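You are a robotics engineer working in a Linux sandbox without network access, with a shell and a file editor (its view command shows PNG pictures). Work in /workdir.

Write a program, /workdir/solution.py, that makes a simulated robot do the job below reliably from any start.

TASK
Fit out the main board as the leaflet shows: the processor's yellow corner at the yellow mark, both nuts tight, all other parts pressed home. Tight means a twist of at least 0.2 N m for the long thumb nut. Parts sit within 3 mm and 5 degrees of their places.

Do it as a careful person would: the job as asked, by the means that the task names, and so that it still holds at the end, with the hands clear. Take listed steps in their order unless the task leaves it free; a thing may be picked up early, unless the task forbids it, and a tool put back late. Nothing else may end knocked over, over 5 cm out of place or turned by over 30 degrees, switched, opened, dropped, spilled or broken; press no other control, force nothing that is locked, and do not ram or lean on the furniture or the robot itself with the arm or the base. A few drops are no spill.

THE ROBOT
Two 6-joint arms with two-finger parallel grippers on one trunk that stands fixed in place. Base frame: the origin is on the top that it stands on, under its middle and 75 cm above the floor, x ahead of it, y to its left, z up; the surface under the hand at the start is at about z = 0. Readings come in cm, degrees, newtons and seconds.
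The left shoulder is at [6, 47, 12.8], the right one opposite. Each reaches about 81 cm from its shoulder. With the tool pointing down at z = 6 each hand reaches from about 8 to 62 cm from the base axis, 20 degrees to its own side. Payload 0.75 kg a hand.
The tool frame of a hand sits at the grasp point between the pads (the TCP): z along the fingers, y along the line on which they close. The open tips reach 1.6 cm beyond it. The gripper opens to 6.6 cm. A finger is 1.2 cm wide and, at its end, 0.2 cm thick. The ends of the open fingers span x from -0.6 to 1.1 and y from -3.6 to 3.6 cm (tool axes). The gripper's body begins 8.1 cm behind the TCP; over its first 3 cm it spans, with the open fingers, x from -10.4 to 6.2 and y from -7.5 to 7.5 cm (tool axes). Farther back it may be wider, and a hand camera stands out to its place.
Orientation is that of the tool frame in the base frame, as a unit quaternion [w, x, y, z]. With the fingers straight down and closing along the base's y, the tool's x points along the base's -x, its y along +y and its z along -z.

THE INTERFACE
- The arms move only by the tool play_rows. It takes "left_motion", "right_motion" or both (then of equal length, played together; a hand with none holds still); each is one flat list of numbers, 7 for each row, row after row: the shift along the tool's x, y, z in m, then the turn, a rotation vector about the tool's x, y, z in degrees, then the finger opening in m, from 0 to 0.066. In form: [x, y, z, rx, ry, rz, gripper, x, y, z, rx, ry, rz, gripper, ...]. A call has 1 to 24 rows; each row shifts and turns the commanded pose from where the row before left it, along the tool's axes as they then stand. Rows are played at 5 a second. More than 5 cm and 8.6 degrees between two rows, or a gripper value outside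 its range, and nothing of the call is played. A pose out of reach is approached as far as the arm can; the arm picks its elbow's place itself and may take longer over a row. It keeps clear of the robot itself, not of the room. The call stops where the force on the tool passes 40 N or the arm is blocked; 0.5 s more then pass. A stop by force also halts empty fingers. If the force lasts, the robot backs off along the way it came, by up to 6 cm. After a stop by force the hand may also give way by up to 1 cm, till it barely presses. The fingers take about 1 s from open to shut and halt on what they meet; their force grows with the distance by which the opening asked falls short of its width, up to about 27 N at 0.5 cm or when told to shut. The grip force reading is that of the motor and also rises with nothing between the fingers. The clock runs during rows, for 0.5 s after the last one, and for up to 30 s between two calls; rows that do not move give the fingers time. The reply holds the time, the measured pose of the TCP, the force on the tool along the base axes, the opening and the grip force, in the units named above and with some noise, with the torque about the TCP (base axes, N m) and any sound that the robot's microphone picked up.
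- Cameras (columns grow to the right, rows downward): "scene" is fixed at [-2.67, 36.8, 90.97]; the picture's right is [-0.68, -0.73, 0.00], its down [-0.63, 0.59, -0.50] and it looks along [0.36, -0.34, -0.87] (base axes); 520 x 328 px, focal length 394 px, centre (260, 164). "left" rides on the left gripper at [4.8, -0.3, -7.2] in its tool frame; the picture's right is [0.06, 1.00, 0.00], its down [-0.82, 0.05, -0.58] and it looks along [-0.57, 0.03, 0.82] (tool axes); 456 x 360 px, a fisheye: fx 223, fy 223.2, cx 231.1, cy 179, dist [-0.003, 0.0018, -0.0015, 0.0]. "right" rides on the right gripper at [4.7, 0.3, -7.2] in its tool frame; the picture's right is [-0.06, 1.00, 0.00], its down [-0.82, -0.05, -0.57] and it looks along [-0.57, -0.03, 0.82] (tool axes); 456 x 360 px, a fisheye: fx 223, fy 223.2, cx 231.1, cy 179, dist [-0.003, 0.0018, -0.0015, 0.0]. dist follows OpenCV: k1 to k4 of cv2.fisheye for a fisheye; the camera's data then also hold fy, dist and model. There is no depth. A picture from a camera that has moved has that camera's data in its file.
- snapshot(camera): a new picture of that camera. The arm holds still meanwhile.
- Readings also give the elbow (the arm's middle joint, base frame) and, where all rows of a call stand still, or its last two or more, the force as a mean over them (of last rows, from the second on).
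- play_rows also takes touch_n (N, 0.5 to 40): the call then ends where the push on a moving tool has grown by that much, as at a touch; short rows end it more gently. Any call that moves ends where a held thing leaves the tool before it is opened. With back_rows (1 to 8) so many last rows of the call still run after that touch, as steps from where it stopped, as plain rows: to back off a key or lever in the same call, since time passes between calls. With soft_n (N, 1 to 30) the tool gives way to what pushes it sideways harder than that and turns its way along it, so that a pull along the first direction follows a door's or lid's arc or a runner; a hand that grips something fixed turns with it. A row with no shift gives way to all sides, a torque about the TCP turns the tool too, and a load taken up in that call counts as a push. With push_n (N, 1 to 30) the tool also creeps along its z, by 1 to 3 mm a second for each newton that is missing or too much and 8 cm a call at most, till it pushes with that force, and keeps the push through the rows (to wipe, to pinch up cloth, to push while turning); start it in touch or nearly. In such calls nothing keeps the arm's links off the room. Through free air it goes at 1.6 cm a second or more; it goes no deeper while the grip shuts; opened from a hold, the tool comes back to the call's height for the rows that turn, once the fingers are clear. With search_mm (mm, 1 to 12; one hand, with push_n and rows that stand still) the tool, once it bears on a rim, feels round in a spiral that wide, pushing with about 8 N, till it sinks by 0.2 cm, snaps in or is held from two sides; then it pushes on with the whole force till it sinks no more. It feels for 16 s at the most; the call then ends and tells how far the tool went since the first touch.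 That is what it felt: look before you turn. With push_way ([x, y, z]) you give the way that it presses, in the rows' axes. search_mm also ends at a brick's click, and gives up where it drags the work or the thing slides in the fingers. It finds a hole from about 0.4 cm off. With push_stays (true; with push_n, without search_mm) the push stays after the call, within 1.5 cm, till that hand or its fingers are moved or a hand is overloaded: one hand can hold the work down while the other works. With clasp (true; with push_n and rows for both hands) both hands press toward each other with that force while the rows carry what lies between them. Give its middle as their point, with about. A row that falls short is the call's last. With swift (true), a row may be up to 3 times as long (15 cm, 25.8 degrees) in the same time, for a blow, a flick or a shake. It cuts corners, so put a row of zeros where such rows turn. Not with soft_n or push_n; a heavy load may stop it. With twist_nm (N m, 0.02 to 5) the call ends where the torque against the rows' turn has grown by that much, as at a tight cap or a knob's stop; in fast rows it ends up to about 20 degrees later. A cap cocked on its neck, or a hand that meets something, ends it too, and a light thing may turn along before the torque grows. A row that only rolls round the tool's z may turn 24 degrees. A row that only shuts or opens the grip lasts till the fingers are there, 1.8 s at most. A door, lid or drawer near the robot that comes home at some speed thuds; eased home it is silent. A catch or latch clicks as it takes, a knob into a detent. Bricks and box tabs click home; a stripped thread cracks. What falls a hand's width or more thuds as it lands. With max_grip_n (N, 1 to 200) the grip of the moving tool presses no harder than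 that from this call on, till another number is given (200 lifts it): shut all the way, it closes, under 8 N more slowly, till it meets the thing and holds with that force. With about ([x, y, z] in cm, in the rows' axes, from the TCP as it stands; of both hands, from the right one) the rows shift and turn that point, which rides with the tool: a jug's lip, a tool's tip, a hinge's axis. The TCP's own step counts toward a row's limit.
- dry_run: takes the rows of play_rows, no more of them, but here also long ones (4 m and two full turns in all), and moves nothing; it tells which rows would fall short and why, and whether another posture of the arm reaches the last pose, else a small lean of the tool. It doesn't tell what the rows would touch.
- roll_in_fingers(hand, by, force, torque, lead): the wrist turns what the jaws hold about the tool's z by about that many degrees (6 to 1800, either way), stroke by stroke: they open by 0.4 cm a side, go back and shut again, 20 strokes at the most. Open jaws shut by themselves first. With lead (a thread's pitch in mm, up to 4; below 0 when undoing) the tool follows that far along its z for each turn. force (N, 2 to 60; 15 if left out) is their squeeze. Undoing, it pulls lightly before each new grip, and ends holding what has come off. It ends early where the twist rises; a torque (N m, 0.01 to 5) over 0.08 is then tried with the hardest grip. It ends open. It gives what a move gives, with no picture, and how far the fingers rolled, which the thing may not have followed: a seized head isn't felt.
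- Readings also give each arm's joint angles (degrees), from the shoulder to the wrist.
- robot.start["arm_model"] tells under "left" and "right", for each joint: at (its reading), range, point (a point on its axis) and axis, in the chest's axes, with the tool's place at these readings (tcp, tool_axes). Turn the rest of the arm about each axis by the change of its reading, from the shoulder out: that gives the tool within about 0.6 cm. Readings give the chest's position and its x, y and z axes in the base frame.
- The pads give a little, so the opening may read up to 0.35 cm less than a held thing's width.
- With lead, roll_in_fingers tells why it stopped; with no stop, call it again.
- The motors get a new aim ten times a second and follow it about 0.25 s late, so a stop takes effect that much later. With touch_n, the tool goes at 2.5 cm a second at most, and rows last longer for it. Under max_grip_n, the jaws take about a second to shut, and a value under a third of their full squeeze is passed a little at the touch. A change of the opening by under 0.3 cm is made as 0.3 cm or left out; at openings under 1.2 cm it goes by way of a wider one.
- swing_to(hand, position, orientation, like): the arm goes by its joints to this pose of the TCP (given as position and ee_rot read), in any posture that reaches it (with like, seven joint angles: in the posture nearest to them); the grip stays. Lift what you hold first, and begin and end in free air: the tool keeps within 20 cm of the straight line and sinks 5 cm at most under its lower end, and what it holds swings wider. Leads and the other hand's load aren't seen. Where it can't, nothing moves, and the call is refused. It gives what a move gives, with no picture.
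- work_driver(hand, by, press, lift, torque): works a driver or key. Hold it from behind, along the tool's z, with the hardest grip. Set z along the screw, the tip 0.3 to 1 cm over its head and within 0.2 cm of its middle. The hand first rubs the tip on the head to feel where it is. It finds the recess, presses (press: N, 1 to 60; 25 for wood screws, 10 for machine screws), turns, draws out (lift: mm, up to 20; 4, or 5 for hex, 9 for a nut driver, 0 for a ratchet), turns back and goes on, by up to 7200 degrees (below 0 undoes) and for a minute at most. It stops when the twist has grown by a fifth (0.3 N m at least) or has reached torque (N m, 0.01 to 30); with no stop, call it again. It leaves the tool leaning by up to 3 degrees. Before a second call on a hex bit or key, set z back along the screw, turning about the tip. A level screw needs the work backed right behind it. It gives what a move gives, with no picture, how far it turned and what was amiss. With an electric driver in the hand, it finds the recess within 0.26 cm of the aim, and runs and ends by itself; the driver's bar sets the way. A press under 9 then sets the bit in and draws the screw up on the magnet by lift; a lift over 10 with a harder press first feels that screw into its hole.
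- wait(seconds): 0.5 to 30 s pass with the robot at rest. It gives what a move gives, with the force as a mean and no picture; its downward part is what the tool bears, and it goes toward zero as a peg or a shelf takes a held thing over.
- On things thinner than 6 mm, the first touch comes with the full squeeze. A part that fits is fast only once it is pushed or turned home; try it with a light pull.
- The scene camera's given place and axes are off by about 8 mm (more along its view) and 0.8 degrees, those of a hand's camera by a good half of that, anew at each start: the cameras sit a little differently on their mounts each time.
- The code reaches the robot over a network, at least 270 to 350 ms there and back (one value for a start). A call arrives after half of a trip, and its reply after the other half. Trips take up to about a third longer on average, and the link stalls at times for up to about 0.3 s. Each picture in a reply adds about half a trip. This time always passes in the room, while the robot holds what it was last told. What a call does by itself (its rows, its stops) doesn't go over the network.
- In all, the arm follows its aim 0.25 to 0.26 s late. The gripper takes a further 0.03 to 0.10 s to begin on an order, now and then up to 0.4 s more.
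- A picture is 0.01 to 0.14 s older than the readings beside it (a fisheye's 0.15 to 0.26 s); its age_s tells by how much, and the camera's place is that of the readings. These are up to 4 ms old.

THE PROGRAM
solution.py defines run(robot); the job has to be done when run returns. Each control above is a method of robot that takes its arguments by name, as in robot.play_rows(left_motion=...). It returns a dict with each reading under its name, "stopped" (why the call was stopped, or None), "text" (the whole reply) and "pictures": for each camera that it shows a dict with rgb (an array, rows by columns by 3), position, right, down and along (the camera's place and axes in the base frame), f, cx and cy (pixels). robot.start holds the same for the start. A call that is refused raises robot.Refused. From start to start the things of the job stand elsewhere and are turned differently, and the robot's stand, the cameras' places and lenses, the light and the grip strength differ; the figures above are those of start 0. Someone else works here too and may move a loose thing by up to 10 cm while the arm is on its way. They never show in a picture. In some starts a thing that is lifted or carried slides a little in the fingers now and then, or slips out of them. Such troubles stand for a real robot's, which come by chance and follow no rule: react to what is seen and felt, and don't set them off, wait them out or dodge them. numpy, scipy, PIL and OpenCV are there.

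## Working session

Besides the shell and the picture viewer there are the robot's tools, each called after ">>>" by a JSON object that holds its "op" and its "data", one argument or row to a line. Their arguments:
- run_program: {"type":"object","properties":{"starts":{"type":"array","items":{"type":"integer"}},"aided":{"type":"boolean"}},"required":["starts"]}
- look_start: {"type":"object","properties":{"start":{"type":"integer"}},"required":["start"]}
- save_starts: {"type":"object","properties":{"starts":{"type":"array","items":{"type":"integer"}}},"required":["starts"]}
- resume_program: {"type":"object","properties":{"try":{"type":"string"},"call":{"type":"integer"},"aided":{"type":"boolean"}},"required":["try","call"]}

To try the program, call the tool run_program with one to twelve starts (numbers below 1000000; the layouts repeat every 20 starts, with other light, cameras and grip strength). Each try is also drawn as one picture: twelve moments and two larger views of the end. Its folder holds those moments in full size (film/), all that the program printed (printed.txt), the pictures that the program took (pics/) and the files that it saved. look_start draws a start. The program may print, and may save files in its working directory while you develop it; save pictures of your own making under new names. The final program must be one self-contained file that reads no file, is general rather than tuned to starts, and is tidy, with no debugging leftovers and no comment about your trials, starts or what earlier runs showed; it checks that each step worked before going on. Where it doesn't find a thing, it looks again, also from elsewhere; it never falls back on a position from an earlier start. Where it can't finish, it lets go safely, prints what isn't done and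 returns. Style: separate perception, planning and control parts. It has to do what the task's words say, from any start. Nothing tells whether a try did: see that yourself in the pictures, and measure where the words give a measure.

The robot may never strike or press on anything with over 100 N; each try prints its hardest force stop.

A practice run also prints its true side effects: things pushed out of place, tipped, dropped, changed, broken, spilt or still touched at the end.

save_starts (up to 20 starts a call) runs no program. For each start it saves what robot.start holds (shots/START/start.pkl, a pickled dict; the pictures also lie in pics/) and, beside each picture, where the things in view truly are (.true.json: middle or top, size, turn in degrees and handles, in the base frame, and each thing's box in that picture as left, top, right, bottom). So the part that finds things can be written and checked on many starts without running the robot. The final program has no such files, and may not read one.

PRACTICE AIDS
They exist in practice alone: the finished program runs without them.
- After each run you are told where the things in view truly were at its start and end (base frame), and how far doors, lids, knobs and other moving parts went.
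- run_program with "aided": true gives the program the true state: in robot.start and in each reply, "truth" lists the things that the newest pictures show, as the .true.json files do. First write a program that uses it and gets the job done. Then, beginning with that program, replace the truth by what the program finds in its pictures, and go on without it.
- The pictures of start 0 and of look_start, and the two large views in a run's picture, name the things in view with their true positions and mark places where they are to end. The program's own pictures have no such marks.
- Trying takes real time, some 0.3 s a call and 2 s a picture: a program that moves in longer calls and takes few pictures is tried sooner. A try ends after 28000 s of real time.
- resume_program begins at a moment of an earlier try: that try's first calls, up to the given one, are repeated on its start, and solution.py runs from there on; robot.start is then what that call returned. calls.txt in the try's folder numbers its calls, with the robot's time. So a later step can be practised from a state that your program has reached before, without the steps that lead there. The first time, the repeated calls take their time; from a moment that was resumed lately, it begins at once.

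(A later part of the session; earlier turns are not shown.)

```bash
cd /workdir; cat src/a_geometry.py src/b_models.py
```

```text
import itertools
from dataclasses import dataclass, field

import cv2
import numpy as np
from scipy.spatial.transform import Rotation

# ======================================================================================
# Geometry. Lengths are in cm; a pose is a 4 x 4 matrix.
# ======================================================================================

X, Y, Z = np.eye(3)


def unit(v):
    v = np.asarray(v, float)
    return v / (np.linalg.norm(v, axis=-1, keepdims=True) + 1e-12)


def rot(v):
    """Rotation matrix of a rotation vector in radians."""
    return cv2.Rodrigues(np.asarray(v, float))[0]


def turn(axis, degrees):
    return rot(unit(axis) * np.radians(degrees))


def rotvec(R):
    return Rotation.from_matrix(R[:3, :3]).as_rotvec()


def angle(R):
    """Angle of a rotation in degrees."""
    return np.degrees(np.arccos(np.clip((np.trace(R[:3, :3]) - 1) / 2, -1, 1)))


def between(a, b):
    """Smallest rotation that turns direction a into direction b."""
    axis = np.cross(unit(a), unit(b))
    return rot(unit(axis) * np.arctan2(np.linalg.norm(axis), unit(a) @ unit(b)))


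def pose(R=np.eye(3), p=(0, 0, 0)):
    M = np.eye(4)
    M[:3, :3], M[:3, 3] = R, p
    return M


def shift(p):
    return pose(p=p)


def inv(M):
    return pose(M[:3, :3].T, -M[:3, :3].T @ M[:3, 3])


def apply(M, points):
    return np.asarray(points) @ M[:3, :3].T + M[:3, 3]


def nudge(M, d):
    """Pose M shifted by d[:3] and turned about its own origin by d[3:], in world axes."""
    return pose(rot(d[3:]) @ M[:3, :3], M[:3, 3] + d[:3])


def difference(A, B):
    """The nudge that takes B to A."""
    return np.r_[A[:3, 3] - B[:3, 3], rotvec(A[:3, :3] @ B[:3, :3].T)]


def blend(A, B, s):
    return nudge(A, s * difference(B, A))


class Piece:
    """A convex body between two rings of corners."""

    def __init__(self, low, high, colour):
        low, high = np.asarray(low, float), np.asarray(high, float)
        n = len(low)
        nxt = np.roll(np.arange(n), -1)
        self.colour = np.array(colour, float)
        self.corners = np.vstack([low, high])
        self.centre = self.corners.mean(0)
        self.radius = np.linalg.norm(self.corners - self.centre, axis=1).max()
        sides = np.cross(high[nxt] - low, high - low[nxt])
        caps = [np.cross(r - r[0], r[nxt] - r[0]).sum(0) for r in (low, high)]
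        normals = unit(np.vstack([sides, caps]))
        on = np.vstack([(low + high + low[nxt] + high[nxt]) / 4, low.mean(0), high.mean(0)])
        self.normals = normals * np.sign(((on - self.centre) * normals).sum(1))[:, None]
        self.offsets = (on * self.normals).sum(1)
        self.round = n > 8
        self.edges = [edge for i in range(n) for edge in (
            (i, nxt[i], i, n, False), (n + i, n + nxt[i], i, n + 1, False), (i, n + i, i, (i - 1) % n, self.round))]


def prism(outline, z0, z1, colour):
    outline = np.asarray(outline, float)
    return Piece(np.c_[outline, np.full(len(outline), z0)], np.c_[outline, np.full(len(outline), z1)], colour)


def box(x, y, length, width, z0, z1, colour):
    corners = np.array([[-1, -1], [1, -1], [1, 1], [-1, 1]]) * [length / 2, width / 2] + [x, y]
    return prism(corners, z0, z1, colour)


def disc(x, y, diameter, z0, z1, colour, sides=16):
    a = np.arange(sides) * 2 * np.pi / sides
    return prism(np.c_[np.cos(a), np.sin(a)] * diameter / 2 * (1 + 3.3 / sides ** 2) + [x, y], z0, z1, colour)


def frame(x, y, length, width, wall, z0, z1, colour):
    """Four walls round a pocket; length and width are the outer ones."""
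    return [box(x + s * (length - wall) / 2, y, wall, width, z0, z1, colour) for s in (-1, 1)] + \
           [box(x, y + s * (width - wall) / 2, length, wall, z0, z1, colour) for s in (-1, 1)]


class Solid:
    """A union of convex pieces, with points spread along its edges."""

    def __init__(self, pieces, spacing=0.15):
        self.pieces = pieces
        self.corners = np.vstack([p.corners for p in pieces])
        self.low, self.high = self.corners.min(0), self.corners.max(0)
        self.centres = np.array([p.centre for p in pieces])
        self.radii = np.array([p.radius for p in pieces])
        self.radius = np.linalg.norm(self.corners, axis=1).max()
        rows, first = [], 0
        for piece in pieces:
            for i, j, a, b, smooth in piece.edges:
                count = max(1, round(np.linalg.norm(piece.corners[i] - piece.corners[j]) / spacing))
                rows += [(first + i, first + j, (k + 0.5) / count, smooth, *piece.normals[a], *piece.normals[b])
                         for k in range(count)]
            first += len(piece.corners)
        rows = np.array(rows)
        self.ends, self.share, self.smooth = rows[:, :2].astype(int), rows[:, 2:3], rows[:, 3] > 0
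        self.flanks = rows[:, 4:].reshape(-1, 2, 3)
        start, end = self.corners[self.ends[:, 0]], self.corners[self.ends[:, 1]]
        self.points, self.tangents = start + self.share * (end - start), unit(end - start)

    def clearance(self, points, reach=3.0):
        """Roughly how far each point (own axes) is from the solid, up to reach; below 0 inside."""
        gap = np.full(len(points), reach)
        low, high = points.min(0) - reach, points.max(0) + reach
        for piece in self.pieces:
            if (piece.corners.max(0) > low).all() and (piece.corners.min(0) < high).all():
                gap = np.minimum(gap, (points @ piece.normals.T - piece.offsets).max(1))
        return gap


@dataclass
class Hits:
    """What rays meet first: distance, index of the body, its colour, the face's normal and a number for the face."""
    depth: np.ndarray
    body: np.ndarray
    colour: np.ndarray
    normal: np.ndarray
    face: np.ndarray


def cast(bodies, origin, rays):
    """Casts unit rays from one origin at (solid, pose) pairs."""
    n = len(rays)
    hits = Hits(np.full(n, 1e3), np.full(n, -1), np.full((n, 3), 255.0), np.zeros((n, 3)), np.full(n, -1))
    for index, (solid, M) in enumerate(bodies):
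        o, v = apply(inv(M), origin), rays @ M[:3, :3]
        towards = solid.centres - o
        cone = np.sqrt(np.maximum((towards ** 2).sum(1) - solid.radii ** 2, 0))
        near = towards @ v.T >= np.where(cone > 0, cone, -1e3)[:, None]
        for k in np.flatnonzero(near.any(1)):
            piece, chosen = solid.pieces[k], np.flatnonzero(near[k])
            slope = piece.normals @ v[chosen].T
            t = (piece.offsets - piece.normals @ o)[:, None] / np.where(np.abs(slope) < 1e-9, 1e-9, slope)
            entry = np.where(slope <= -1e-9, t, -1e3)
            enter = entry.max(0)
            ok = (enter > 0) & (enter < np.where(slope > -1e-9, t, 1e3).min(0)) & (enter < hits.depth[chosen])
            side, chosen = entry[:, ok].argmax(0), chosen[ok]
            hits.depth[chosen], hits.body[chosen], hits.colour[chosen] = enter[ok], index, piece.colour
            hits.normal[chosen] = piece.normals[side] @ M[:3, :3].T
            hits.face[chosen] = (index * 256 + k) * 32 + side
    return hits
# ======================================================================================
# Models. The world frame is the kit's: its origin lies on the table under the middle of
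# the board, x runs toward the leaflet, y toward the card slots, z up.
# ======================================================================================

MAT_TOP, BOARD_TOP = 0.8, 3.0

TABLE, MAT, LAMINATE = (100, 145, 195), (200, 194, 175), (52, 72, 94)
SLATE, STEEL, IVORY, GOLD = (115, 135, 160), (222, 225, 230), (225, 222, 205), (215, 175, 75)
GREY, BLACK, WHITE, YELLOW = (95, 98, 104), (60, 60, 63), (240, 240, 238), (240, 210, 80)


def board_pieces():
    z = BOARD_TOP
    pieces = [box(0, 0, 19.0, 24.4, z - 0.16, z, LAMINATE), box(0, 0, 20.4, 25.8, MAT_TOP, 2.0, (195, 198, 204))]
    for y in (10.48, 7.27, 4.06):
        pieces += frame(6.65, y, 2.2, 1.2, 0.25, z, z + 0.76, SLATE)
    for y in (-0.77, -4.48, -8.19):
        pieces += frame(8.14, y, 1.03, 1.8, 0.25, z, z + 0.76, STEEL)
    pieces += frame(0.44, 4.04, 2.0, 2.0, 0.24, z, z + 0.76, SLATE) + frame(-5.98, 4.74, 1.4, 1.4, 0.24, z, z + 0.76, SLATE)
    for y in (10.47, 7.46):
        pieces += frame(-3.48, y, 5.7, 0.82, 0.3, z, z + 0.7, IVORY)
    for x in (-4.68, -7.48):
        pieces += frame(x, -4.49, 0.8, 13.6, 0.26, z, z + 0.7, SLATE)
    pieces += [box(2.25, -4.49, 4.82, 4.82, z, z + 0.38, (75, 75, 78)), box(2.25, -4.49, 3.22, 3.22, z, z + 0.39, GOLD)]
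    for a, b in itertools.product((-1, 1), repeat=2):
        pieces += [box(2.25 + 2.24 * a, -4.49 + 1.8 * b, 0.36, 1.23, z + 0.38, z + 0.68, STEEL),
                   box(2.25 + 1.8 * a, -4.49 + 2.24 * b, 1.23, 0.36, z + 0.38, z + 0.68, STEEL)]
    for y in (0.51, -9.49):
        pieces += [disc(2.25, y, 1.2, z, z + 0.9, (190, 192, 196)), disc(2.25, y, 0.57, z, z + 2.4, (200, 200, 205))]
    pieces += [box(2.44, 9.26, 1.16, 3.26, z, z + 0.01, WHITE),
               prism([(-0.98, -1.06), (-0.98, -2.43), (0.39, -1.06)], z, z + 0.01, YELLOW)]
    for y in -1.2 - 1.1 * np.arange(7):
        pieces += [disc(-2.36, y, 0.66, z, z + 0.76, (50, 55, 70), 10), disc(-2.36, y, 0.66, z + 0.76, z + 0.78, (200, 205, 230), 10)]
    return pieces


def mat_pieces():
    z = MAT_TOP
    pieces = [box(-1.5, 0, 32, 74, 0, z, MAT), box(-15.95, 0, 1.85, 15, z, z + 0.01, (235, 220, 95))]
    holders = [(-11, y, 1.55, 2.3) for y in (20, 26, 32)] + [(-4, y, 2.7, 1.7) for y in (20, 26, 32)]
    for x, y, length, width in holders + [(3.5, 20, 1.9, 1.9), (9.5, 20, 2.5, 2.5)]:
        pieces += frame(x, y, length, width, 0.49, z, z + 0.86, GREY)
    for y in (28, 33.5):
        pieces += frame(7, y, 7.5, 1.3, 0.51, z, z + 0.7, GREY)
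        pieces += [box(7 + 3.4 * a, y + 0.3 * b, 0.78, 0.38, z, z + 2.05, GREY) for a in (-1, 1) for b in (-1, 1)]
    for x in (-9.5, -14.1):
        pieces += [box(x, -25, 1.2, 13.9, z, z + 0.7, BLACK)]
        pieces += [box(x + 0.58 * a, -25 + 6.13 * b, 0.4, 0.8, z, z + 2.17, BLACK) for a in (-1, 1) for b in (-1, 1)]
    return pieces + [disc(2.5, y, 0.5, z, z + 1.15, GREY) for y in (-17.5, -22.7)]


KIT = Solid(board_pieces() + mat_pieces(), 0.3)
GROUND = [(Solid([box(0, 0, 200, 300, -1, 0, TABLE)], 1000), np.eye(4))]
LEAFLET = Solid([Piece(*[[(0, y, 0.3), (14.85, y, 26.35), (14.85, y, 0), (0, y, 0)] for y in (-21.1, 21.1)], WHITE)], 0.5)

# The hand, in the tool's frame. A finger's sections are z, then x from and to, then y from and to, counted from the opening.
TIP = np.array([0.35, 0, 1.58])
WIDEST = 6.6
FINGER = np.array([(1.58, -0.16, 0.86, 0.02, 0.2), (-3.0, -1.9, 1.72, 0.39, 2.07), (-4.2, -2.5, 2.6, 0.48, 2.5),
                   (-5.4, -2.9, 2.8, 0.56, 2.7), (-7.7, -2.3, 2.2, 0.6, 2.7)])
HAND_BODY = [box(0, 0, 5.2, 14.8, -10.0, -7.7, BLACK), box(-0.9, -0.2, 5.4, 4.4, -13.5, -10.0, BLACK),
             disc(0, 0, 7.6, -22.0, -13.5, BLACK, 8),
             Piece(*[[(5.7, y, -7.4), (6.5, y, -8.8), (5.2, y, -9.7), (4.3, y, -8.3)] for y in (-1.0, 1.0)], BLACK),
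             Piece(*[[(-10.6, y, -9.6), (-11.8, y, -12.0), (-7.6, y, -14.0), (-3.6, y, -13.6), (-3.6, y, -11.6)]
                     for y in (-2.3, 2.3)], BLACK)]


def finger_pieces(opening, sections=FINGER):
    rings = [[[(x, s * (opening / 2 + y), z) for x, y in ((x0, y0), (x1, y0), (x1, y1), (x0, y1))]
              for z, x0, x1, y0, y1 in sections] for s in (-1, 1)]
    return [Piece(a, b, (45, 45, 47)) for finger in rings for a, b in zip(finger, finger[1:])]
```

```bash
cd /workdir; cat src/c_kinematics.py src/d_camera.py
```

```text
# ======================================================================================
# The arms' kinematics
# ======================================================================================

MOVING_JOINTS = [0, 1, 3, 4, 5, 6]
DOWN = np.diag([-1.0, 1.0, -1.0])


def about(axis, angles):
    """Rotation matrices about coordinate axis 0, 1 or 2, for an array of angles."""
    R = np.zeros(np.shape(angles) + (3, 3))
    i, j = (axis + 1) % 3, (axis + 2) % 3
    R[..., axis, axis] = 1
    R[..., i, i] = R[..., j, j] = np.cos(angles)
    R[..., j, i] = np.sin(angles)
    R[..., i, j] = -np.sin(angles)
    return R


class Chain:
    """One arm as its motors read it, in the base frame. All methods take arrays of postures or poses."""

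    FLANGE = turn(Y, 90)

    def __init__(self, model, chest):
        at, ranges, points, axes = (np.array(model[k], float)[MOVING_JOINTS] for k in ("at", "range", "point", "axis"))
        hand = np.sign(axes[0, 2])
        self.signs = np.array([hand, 1, 1, hand, 1, hand])
        self.low, self.high = np.radians(ranges.T)
        self.shoulder = points[1] + chest
        upper = points[2] - points[1]
        self.upper = np.linalg.norm(upper)
        self.rake = np.arctan2(upper @ np.cross(axes[1], Z), upper[2]) - np.radians(at[1])
        self.fore = np.linalg.norm(points[4] - points[2])
        self.hand = np.linalg.norm(model["tcp"] - points[4])

    def links(self, q):
        """Elbow, wrist, the forearm's and the wrist's axes and the tool's pose."""
        q = np.moveaxis(np.asarray(q, float), -1, 0)
        waist = about(2, q[0])
        elbow = self.shoulder + self.upper * (waist @ about(1, q[1] + self.rake))[..., 2]
        forearm = waist @ about(1, q[1] + q[2] - np.pi / 2) @ about(0, q[3])
        wrist = elbow + self.fore * forearm[..., 0]
        M = np.zeros(q.shape[1:] + (4, 4))
        M[..., :3, :3] = forearm @ about(1, q[4]) @ about(0, q[5]) @ self.FLANGE
        M[..., :3, 3], M[..., 3, 3] = wrist + self.hand * M[..., :3, 2], 1
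        return elbow, wrist, waist, forearm, M

    def forward(self, q):
        return self.links(q)[-1]

    def inverse(self, M):
        """The posture with the elbow up and the wrist bent down; out of reach the elbow is NaN."""
        w = M[..., :3, 3] - self.hand * M[..., :3, 2] - self.shoulder
        out, span = np.hypot(w[..., 0], w[..., 1]), np.linalg.norm(w, axis=-1)
        with np.errstate(invalid="ignore"):
            raised = np.arccos((self.upper ** 2 + span ** 2 - self.fore ** 2) / (2 * self.upper * span))
            bend = np.arccos((span ** 2 - self.upper ** 2 - self.fore ** 2) / (2 * self.upper * self.fore))
        q0 = np.arctan2(w[..., 1], w[..., 0])
        q1 = np.arctan2(out, w[..., 2]) - raised - self.rake
        q2 = bend + self.rake
        R = np.swapaxes(about(2, q0) @ about(1, q1 + q2 - np.pi / 2), -1, -2) @ M[..., :3, :3] @ self.FLANGE.T
        q3, q5 = np.arctan2(R[..., 1, 0], -R[..., 2, 0]), np.arctan2(R[..., 0, 1], R[..., 0, 2])
        return np.stack([q0, q1, q2, q3, np.arccos(np.clip(R[..., 0, 0], -1, 1)), q5], -1)

    def margin(self, q):
        """How many degrees a posture keeps from the joints' ends, a stretched elbow and a straight wrist."""
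        low, high = np.maximum(self.low, np.radians([-180, -90, 22, -100, 12, -180])), self.high.copy()
        high[3] = np.radians(100)
        return np.degrees(np.nan_to_num(np.minimum(q - low, high - q), nan=-1.0).min(-1))

    def load(self, q):
        """Roughly the torques that the arm's own weight puts on its joints, in N m."""
        elbow, wrist, waist, forearm, M = self.links(q)
        hand = M[..., :3, 3] - 11 * M[..., :3, 2] - 0.8 * M[..., :3, 0]
        masses = [(1, 0.8, (self.shoulder + elbow) / 2), (2, 0.75, (elbow + wrist) / 2), (5, 0.8, hand)]
        joints = [(self.shoulder, waist[..., 2]), (self.shoulder, waist[..., 1]), (elbow, waist[..., 1]),
                  (wrist, forearm[..., 0]), (wrist, forearm[..., 1]), (wrist, M[..., :3, 2])]
        return np.stack([sum((np.cross(centre - point, -0.098 * mass * Z) * axis).sum(-1)
                             for last, mass, centre in masses if last >= j)
                         for j, (point, axis) in enumerate(joints)], -1)
# ======================================================================================
# Perception: pictures, and fitting models to their edges
# ======================================================================================

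OPPONENT = np.array([[0.33, 0.34, 0.33], [1.0, -1.0, 0.0], [0.5, 0.5, -1.0]])


class Lens:
    """A fisheye lens."""

    def __init__(self, picture):
        self.f = np.array([picture["f"], picture["fy"]])
        self.c = np.array([picture["cx"], picture["cy"]])
        self.k = np.r_[np.array(picture["dist"])[::-1], 1.0]
        self.height, self.width = picture["rgb"].shape[:2]
        self.grid = self.rays(np.dstack(np.meshgrid(np.arange(self.width), np.arange(self.height))))

    def project(self, points):
        r = np.hypot(points[..., 0], points[..., 1]) + 1e-12
        theta = np.arctan2(r, points[..., 2])
        return points[..., :2] * (theta * np.polyval(self.k, theta ** 2) / r)[..., None] * self.f + self.c

    def rays(self, pixels):
        xy = (np.asarray(pixels, float) - self.c) / self.f
        d = np.linalg.norm(xy, axis=-1) + 1e-12
        theta = d
        for _ in range(3):
            theta = d / np.polyval(self.k, theta ** 2)
        return np.concatenate([xy * (np.sin(theta) / d)[..., None], np.cos(theta)[..., None]], -1)


@dataclass
class View:
    """A picture with its lens, the camera's pose and the pixels that show the room rather than the hand."""
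    rgb: np.ndarray
    lens: Lens
    pose: np.ndarray
    free: np.ndarray

    def project(self, points):
        return self.lens.project((np.asarray(points) - self.pose[:3, 3]) @ self.pose[:3, :3])

    def rays(self, pixels):
        return self.lens.rays(pixels) @ self.pose[:3, :3].T

    def shows(self, pixels):
        u, v = np.moveaxis(np.round(pixels).astype(int), -1, 0)
        inside = (u >= 0) & (u < self.lens.width) & (v >= 0) & (v < self.lens.height)
        return inside & self.free[v * inside, u * inside]

    def sample(self, pixels, image=None):
        pixels = pixels.astype(np.float32)
        image = self.rgb if image is None else image
        return cv2.remap(image, pixels[..., 0], pixels[..., 1], cv2.INTER_LINEAR, borderMode=cv2.BORDER_REPLICATE)


def shaded(hits):
    """The colour to expect where rays hit: faces that look up are the brightest."""
    return hits.colour * (0.5 + 0.5 * hits.normal[:, 2:3])


@dataclass
class Edges:
    """Visible edge points of a solid in one view: their indices, and the change of colour to expect across them."""
    index: np.ndarray
    contrast: np.ndarray


def edge_frames(view, solid, M, index):
    """World points, their pixels and the edges' unit normals in the picture."""
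    points = apply(M, solid.points[index])
    pixels = view.project(points)
    along = unit(view.project(points + 0.01 * solid.tangents[index] @ M[:3, :3].T) - pixels)
    return points, pixels, along[:, ::-1] * [-1, 1]


def visible_edges(view, solid, M, others):
    eye = view.pose[:3, 3]
    sight = unit(apply(inv(M), eye) - solid.points)
    facing = (np.einsum("nfk,nk->nf", solid.flanks, sight) > 0).sum(1)
    across = np.abs((solid.tangents * sight).sum(1)) < 0.95
    index = np.flatnonzero(np.where(solid.smooth, facing == 1, facing > 0) & across)
    index = index[view.shows(view.project(apply(M, solid.points[index])))]
    points, pixels, normals = edge_frames(view, solid, M, index)
    hits = cast([(solid, M)] + others, eye, view.rays(np.vstack([pixels - 0.7 * normals, pixels + 0.7 * normals])))
    n, distance = len(index), np.linalg.norm(points - eye, axis=1)
    depth, own = hits.depth.reshape(2, n), hits.body.reshape(2, n) == 0
    slack = np.where(solid.smooth[index], 0.05, 0.025) * distance
    seen = (own & (np.abs(depth - distance) < slack)).any(0) & (depth > distance - slack).all(0)
    colours = shaded(hits) @ OPPONENT.T
    contrast = colours[n:] - colours[:n]
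    seen &= np.linalg.norm(contrast, axis=1) > 10
    return Edges(index[seen], contrast[seen])


def measure_edges(view, solid, M, edges, reach):
    """Looks up to reach pixels across each edge point for the expected change of colour.

    Returns the points, how their offsets change with their world positions, the offsets found and their weights."""
    points, pixels, normals = edge_frames(view, solid, M, edges.index)
    if not len(points):
        return points, points, np.zeros(0), np.zeros(0)
    steps = np.arange(-reach - 1.5, reach + 1.51, 0.5)
    lines = pixels[:, None] + steps[:, None] * normals[:, None]
    along = normals[:, None, ::-1] * [-1, 1]
    strip = sum(view.sample(lines + s * along) for s in (-1, 0, 1)) / 3
    level = np.einsum("nsc,nc->ns", strip, unit(edges.contrast) @ OPPONENT)
    rise = level[:, 3:] + level[:, 2:-1] - level[:, 1:-2] - level[:, :-3]
    rise = (rise[:, 1:] + rise[:, :-1]) / 4
    free = view.shows(lines)
    before, middle, after = rise[:, :-2], rise[:, 1:-1], rise[:, 2:]
    expected = np.linalg.norm(edges.contrast, axis=1)
    strength = np.minimum(middle / (0.4 * expected[:, None] + 4), 1 + middle / 1e3)
    peaks = np.where((middle >= before) & (middle > after) & free[:, :-6] & free[:, 6:], strength, 0)
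    best = (peaks * np.exp(-0.7 * (steps[3:-3] / reach) ** 2)).argmax(1)
    rows = np.arange(len(best))
    a, b, c = before[rows, best], middle[rows, best], after[rows, best]
    offsets = steps[3:-3][best] + 0.25 * np.clip((a - c) / np.minimum(a - 2 * b + c, -1e-6), -1, 1)
    weights = np.where(peaks[rows, best] > 0.2, peaks[rows, best], 0) * np.minimum(b / 25, 1)
    gradient = np.stack([((view.project(points + 0.01 * e) - pixels) * normals).sum(1) / 0.01 for e in (X, Y, Z)], 1)
    return points, gradient, offsets, weights


def robust_step(J, offsets, weights, scale, information, error):
    """Gauss-Newton step that mostly ignores offsets beyond scale, drawn toward error by the given information.

    Returns the step and the information that the offsets hold."""
    step = np.zeros(J.shape[1])
    for s in (3 * scale, 2 * scale, scale, scale):
        w = weights / (1 + ((offsets - J @ step) / s) ** 2) ** 2 / max(scale, 0.7) ** 2
        H = J.T @ (J * w[:, None])
        step = np.linalg.solve(H + information, J.T @ (w * offsets) + information @ error)
    return step, H


def spread(cm, degrees):
    """Information matrix of a pose that is known to so many cm and degrees."""
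    return np.diag(1 / np.r_[np.broadcast_to(cm, 3), np.radians(np.broadcast_to(degrees, 3))] ** 2)


@dataclass
class Fit:
    """A fitted pose, its information matrix and the share of the model's edge points that the pictures bear out."""
    pose: np.ndarray
    information: np.ndarray
    support: float
    count: int


def fit_pose(views, solid, M, others, information, reaches=(6, 4, 3, 2, 2), prior=None):
    """Refines the pose M of a solid, which stands among the other bodies, from its edges in the views."""
    prior = M if prior is None else prior
    drawn, H, support, count = None, np.zeros((6, 6)), 0.0, 0
    for reach in reaches:
        if drawn is None or angle(inv(drawn) @ M) > 3 or np.linalg.norm(drawn[:3, 3] - M[:3, 3]) > 0.3:
            drawn, edges = M, [visible_edges(view, solid, M, others) for view in views]
        found = [measure_edges(view, solid, M, e, reach) for view, e in zip(views, edges)]
        points, gradient, offsets, weights = (np.concatenate(column) for column in zip(*found))
        J = np.hstack([gradient, np.cross(points - M[:3, 3], gradient)])
        step, H = robust_step(J, offsets, weights, 0.35 * reach, information, difference(prior, M))
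        M, count = nudge(M, step), len(offsets)
        support = (np.minimum(2 * weights, 1) * (np.abs(offsets - J @ step) < 1)).sum() / max(count, 10)
    return Fit(M, H, support, count)
```

```bash
cd /workdir; cat src/e_calibration.py src/p_arm.py solution.py
```

```text
# ======================================================================================
# Perception: where the hands and their cameras truly are
# ======================================================================================

SIDES = ("left", "right")


class Calibration:
    """Maps motor readings to true poses in the kit's frame, and learns that map from pictures.

    Its numbers are the base's place, then for each arm the joints' offsets, their give under load and
    the error of the camera's mount."""

    ARM = np.r_[np.radians([1.0, 0.8, 0.8, 2, 2, 2]), np.radians([0.001, 0.06, 0.12, 0.5, 0.5, 0.01]),
                [0.4] * 3, np.radians([0.5] * 3)]
    SIGMA = np.r_[3, 3, 0.1, np.radians([0.05, 0.05, 3]), ARM, ARM]
    UNMODELLED = np.linalg.inv(spread(0.04, 0.12))

    def __init__(self, chains, mounts):
        self.chains, self.mounts = chains, mounts
        self.stand = np.eye(4)
        self.x = np.zeros(len(self.SIGMA))
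        self.covariance = np.diag(self.SIGMA ** 2)
        self.records = []

    def _terms(self, side, x):
        x = self.x if x is None else x
        own = x[6:].reshape(2, -1)[SIDES.index(side)]
        return nudge(self.stand, x[:6]), own[:6], own[6:12], own[12:]

    def base(self):
        return self._terms(SIDES[0], None)[0]

    def tool(self, side, q, x=None):
        base, offsets, give, _ = self._terms(side, x)
        chain = self.chains[side]
        return base @ chain.forward(q + offsets + give * chain.load(q))

    def mount(self, side, x=None):
        return nudge(self.mounts[side], self._terms(side, x)[3])

    def camera(self, side, q, x=None):
        return self.tool(side, q, x) @ self.mount(side, x)

    def posture(self, side, M):
        """The readings at which the tool truly is at M."""
        base, offsets, give, _ = self._terms(side, None)
        chain = self.chains[side]
        q = chain.inverse(inv(base) @ M) - offsets
        return q - give * chain.load(q)

    def _slopes(self, predict):
        """Poses predicted from the present numbers, and how they change with each number."""
        now = predict(self.x)
        slopes = np.zeros(now.shape[:-2] + (6, len(self.x)))
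        for k, step in enumerate(np.diag(self.SIGMA) * 1e-3):
            moved = predict(self.x + step)
            W = moved[..., :3, :3] @ np.swapaxes(now[..., :3, :3], -1, -2)
            slopes[..., :3, k] = (moved[..., :3, 3] - now[..., :3, 3]) / step[k]
            slopes[..., 3:, k] = W[..., [2, 0, 1], [1, 2, 0]] / step[k]
        return now, slopes

    def doubt(self, side, q):
        """Covariance of the camera's predicted pose."""
        J = self._slopes(lambda x: self.camera(side, q, x))[1]
        return J @ self.covariance @ J.T + self.UNMODELLED

    def learn(self, side, q, M, information):
        """Takes in a camera pose seen at readings q, or with q None a camera's pose on its tool."""
        floor = self.UNMODELLED if q is not None else np.linalg.inv(spread(0.02, 0.1))
        self.records.append((side, q, M, np.linalg.solve(np.eye(6) + information @ floor, information)))
        groups = [[r for r in self.records if r[0] == s and (r[1] is None) == fixed] for s in SIDES for fixed in (0, 1)]
        groups = [g for g in groups if g]

        def predict(x):
            return np.concatenate([np.tile(self.mount(g[0][0], x), (len(g), 1, 1)) if g[0][1] is None
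                                   else self.camera(g[0][0], np.array([r[1] for r in g]), x) for g in groups])

        for _ in range(2):
            H, b = np.diag(self.SIGMA ** -2), -self.x / self.SIGMA ** 2
            for (_, _, seen, W), predicted, J in zip(sum(groups, []), *self._slopes(predict)):
                error = difference(seen, predicted)
                if seen is not M:
                    W = W / (1 + error @ W @ error / 15)
                H, b = H + J.T @ W @ J, b + J.T @ W @ error
            self.covariance = np.linalg.inv(H)
            self.x = self.x + self.covariance @ b


def plan_view(view, centre, half, cell, height):
    """The picture as seen from above on a level plane, and where it is valid; rows run along x."""
    ticks = np.arange(-half, half + cell / 2, cell)
    points = np.dstack(np.meshgrid(ticks + centre[0], ticks + centre[1], [height], indexing="ij"))
    pixels = view.project(points)
    return view.sample(pixels), view.shows(pixels), points


def find_kit(view):
    """Rough pose of the kit in the frame of the view's pose, by matching the board's look from above."""
    cell = 0.4
    image, valid, points = plan_view(view, view.pose[:2, 3], 44, cell, BOARD_TOP)
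    red = np.log(image[..., 0] + 20)
    valid = valid.astype(np.float32)
    local = cv2.GaussianBlur(red * valid, (0, 0), 12) / (cv2.GaussianBlur(valid, (0, 0), 12) + 1e-3)
    red = np.clip(red - local, -0.5, 0.5) * valid
    ticks = np.arange(-45, 46) * cell
    eye = np.array([0, 0, 500.0])
    floor = np.dstack(np.meshgrid(ticks, ticks, [BOARD_TOP], indexing="ij")).reshape(-1, 3)
    look = np.log(cast([(KIT, np.eye(4))] + GROUND, eye, unit(floor - eye)).colour[:, 0] + 20).reshape(91, 91)
    near = ((np.abs(floor[:, 0]) < 12) & (np.abs(floor[:, 1]) < 15)).reshape(91, 91)
    look = ((look - cv2.GaussianBlur(look, (0, 0), 12)) * near).astype(np.float32)
    found = []
    for yaw in range(0, 360, 3):
        turned = cv2.warpAffine(look, cv2.getRotationMatrix2D((45, 45), yaw, 1), (91, 91))
        _, score, _, (j, i) = cv2.minMaxLoc(cv2.matchTemplate(red, turned, cv2.TM_CCORR))
        found.append((score, yaw, points[i + 45, j + 45] * [1, 1, 0]))
    _, yaw, place = max(found, key=lambda f: f[0])
    return [pose(turn(Z, yaw + flip), place) for flip in (0, 180)]


def best_shifts(view, solid, M, edges, radius, count):
    """The shifts in the picture, up to radius pixels, at which the model's edges match best."""
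    keep = np.linspace(0, len(edges.index) - 1, min(len(edges.index), 500)).astype(int)
    _, pixels, normals = edge_frames(view, solid, M, edges.index[keep])
    stride = max(1.0, radius / 12)
    smooth = cv2.GaussianBlur(view.rgb, (0, 0), 0.8 * stride)
    shifts = np.dstack(np.meshgrid(*[np.arange(-12, 13) * stride] * 2)).reshape(-1, 2)
    shifts = shifts[np.linalg.norm(shifts, axis=1) <= radius]
    places = pixels[:, None] + shifts
    change = view.sample(places + stride * normals[:, None], smooth) - view.sample(places - stride * normals[:, None], smooth)
    rise = np.einsum("nsc,nc->ns", change, unit(edges.contrast[keep]) @ OPPONENT)
    score = (np.tanh(rise / (0.5 * np.linalg.norm(edges.contrast[keep], axis=1))[:, None]) * view.shows(places)).sum(0)
    best = []
    for _ in range(count):
        best.append(shifts[score.argmax()])
        score[np.linalg.norm(shifts - best[-1], axis=1) < 3 * stride] = -1e9
    return best


def locate_camera(view, covariance, others):
    """Fits the camera's pose to the kit's edges, starting from the view's pose and its covariance."""
    guess, eye = view.pose, np.eye(4)
    lever = np.eye(6)
    lever[:3, 3:] = np.cross(guess[:3, 3], np.eye(3)).T
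    information = np.linalg.inv(lever @ covariance @ lever.T)
    blur = view.lens.f[0] * np.sqrt(np.trace(covariance[:3, :3]) / guess[2, 3] ** 2 + np.trace(covariance[3:, 3:]))
    starts, reaches = [eye], (4, 2.5, 2)
    if blur > 5:
        edges = visible_edges(view, KIT, eye, others)
        if len(edges.index) < 50:
            return None
        middle = view.project(KIT.points[edges.index].mean(0))
        starts = [shift(guess[:3, 3]) @ pose(between(view.rays(middle), view.rays(middle + s))) @ shift(-guess[:3, 3])
                  for s in best_shifts(view, KIT, eye, edges, min(2.5 * blur, 45), 2)]
        reaches = (14, 10, 10, 7, 7, 5, 4, 3, 2, 2) if blur > 12 else (7, 5, 4, 3, 2, 2)
    best = None
    for start in starts:
        fit = fit_pose([view], KIT, start, others, information, reaches, prior=eye)
        if best is None or fit.support > best.support:
            best = fit
        if best.support > 0.6:
            break
    back = np.linalg.inv(lever)
    return Fit(inv(best.pose) @ guess, lever.T @ best.information @ lever, best.support, best.count)
# ======================================================================================
# Control: one arm
# ======================================================================================


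def read_pose(reply, side):
    w, x, y, z = reply[side + "_ee_rot"]
    return pose(Rotation.from_quat([x, y, z, w]).as_matrix(), reply[side + "_position"])


def read_camera(picture):
    axes = np.c_[picture["right"], picture["down"], picture["along"]]
    return pose(Rotation.from_matrix(axes).as_matrix(), picture["position"])


class Arm:
    """Drives one arm through postures, allowing for the slack that friction leaves between aim and joint."""

    SLACK = np.radians([0.1, 0.6, 0.3, 0.2, 0.2, 0.2])
    LEVER = np.array([50, 50, 35, 20, 20, 5])

    def __init__(self, robot, side, chain):
        self.robot, self.side, self.chain = robot, side, chain
        self.read(robot.start)
        self.aim, self.lag = self.q.copy(), np.zeros(6)
        self.opening = WIDEST

    def read(self, reply):
        self.reply = reply
        self.q = self.chain.inverse(read_pose(reply, self.side))
        self.width = reply[self.side + "_width"]
        self.force = np.array(reply[self.side + "_force"])

    def rows(self, aims, still):
        rows, last = [], self.chain.forward(self.aim)
        for M in self.chain.forward(np.reshape(aims, (-1, 6))):
            step, last = inv(last) @ M, M
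            rows.append([*step[:3, 3] / 100, *np.degrees(rotvec(step)), self.opening / 100])
        return rows + [[0, 0, 0, 0, 0, 0, self.opening / 100]] * still

    def play(self, aims, still=1, **options):
        """Plays one row for each aim; tells whether all of them ran."""
        rows = self.rows(aims, still)
        for first in range(0, len(rows), 24):
            motion = [float(value) for row in rows[first:first + 24] for value in row]
            self.read(self.robot.play_rows(**{self.side + "_motion": motion}, **options))
            if self.reply["stopped"]:
                self.aim, self.lag = self.q.copy(), np.zeros(6)
                return False
        self.aim = np.array(aims[-1]) if len(aims) else self.aim
        return True

    def follow(self, path, pace=3.5, still=1, **options):
        """Moves through the postures of a path, at no more than pace cm a row."""
        dense = np.vstack([np.linspace(a, b, 2 + int(np.abs(b - a).max() / 0.004))[1:]
                           for a, b in zip([self.q] + list(path), path)])
        lag, joint, aims = self.lag.copy(), self.q.copy(), []
        bias = self.aim - self.q - self.lag
        for q in dense:
            moved = np.abs(q - joint) * self.LEVER > 0.025
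            lag, joint = np.where(moved, np.sign(q - joint) * self.SLACK, lag), np.where(moved, q, joint)
            aims.append(joint + lag + bias)
        aims = np.array(aims)
        aims[-1] += (dense[-1] - joint) * (lag * (dense[-1] - joint) > 0)
        poses, last, chosen = self.chain.forward(aims), self.chain.forward(self.aim), []
        for k, M in enumerate(poses[:-1]):
            if np.linalg.norm(M[:3, 3] - last[:3, 3]) > pace or angle(inv(last) @ M) > min(7, 3 * pace + 1):
                chosen, last = chosen + [k], M
        self.lag = lag
        return self.play(aims[chosen + [len(aims) - 1]], still, **options)
import sys; sys.path.insert(0,'/workdir/dev')
from eng import *
def run(robot):
    log=[]
    try: run2(robot,log)
    finally: pickle.dump(log,open('log.pkl','wb'))
def run2(robot,log):
    rng=np.random.default_rng(0); st=robot.start
    for side,sg in(('left',1),('right',-1)):
        c=Chain(st['arm_model'][side],np.array(st['chest position'])); A=Arm(robot,side,c)
        def go(M,tag,pace=3.5,still=1):
            q=c.inverse(M); q0=A.q.copy(); A.follow([q],pace,still); log.append((side,tag,q,q0,A.q.copy(),A.aim.copy(),A.lag.copy(),A.force,A.reply['time_s']))
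        for P in [pose(DOWN,[36,sg*8,11]),pose(turn(X,-35*sg)@turn(Z,90)@DOWN,[44,sg*8,11]),pose(turn(Y,-45)@turn(Z,170)@DOWN,[45,sg*4,11]),pose(turn(Z,-60*sg)@DOWN,[20,sg*18,11])][:4 if sg>0 else 2]:
            go(P,'big'); go(P,'fix'); go(P,'fix'); 
            for k in range(6): go(shift(rng.normal(0,0.12,3))@P,'small',0.5)
            for k in range(2):
                go(shift([0,0,3])@P,'up',2); go(shift([0,0,0.6])@P,'down',0.8); go(P,'last',0.3)
        go(pose(DOWN,[25,sg*30,20]),'big')
```

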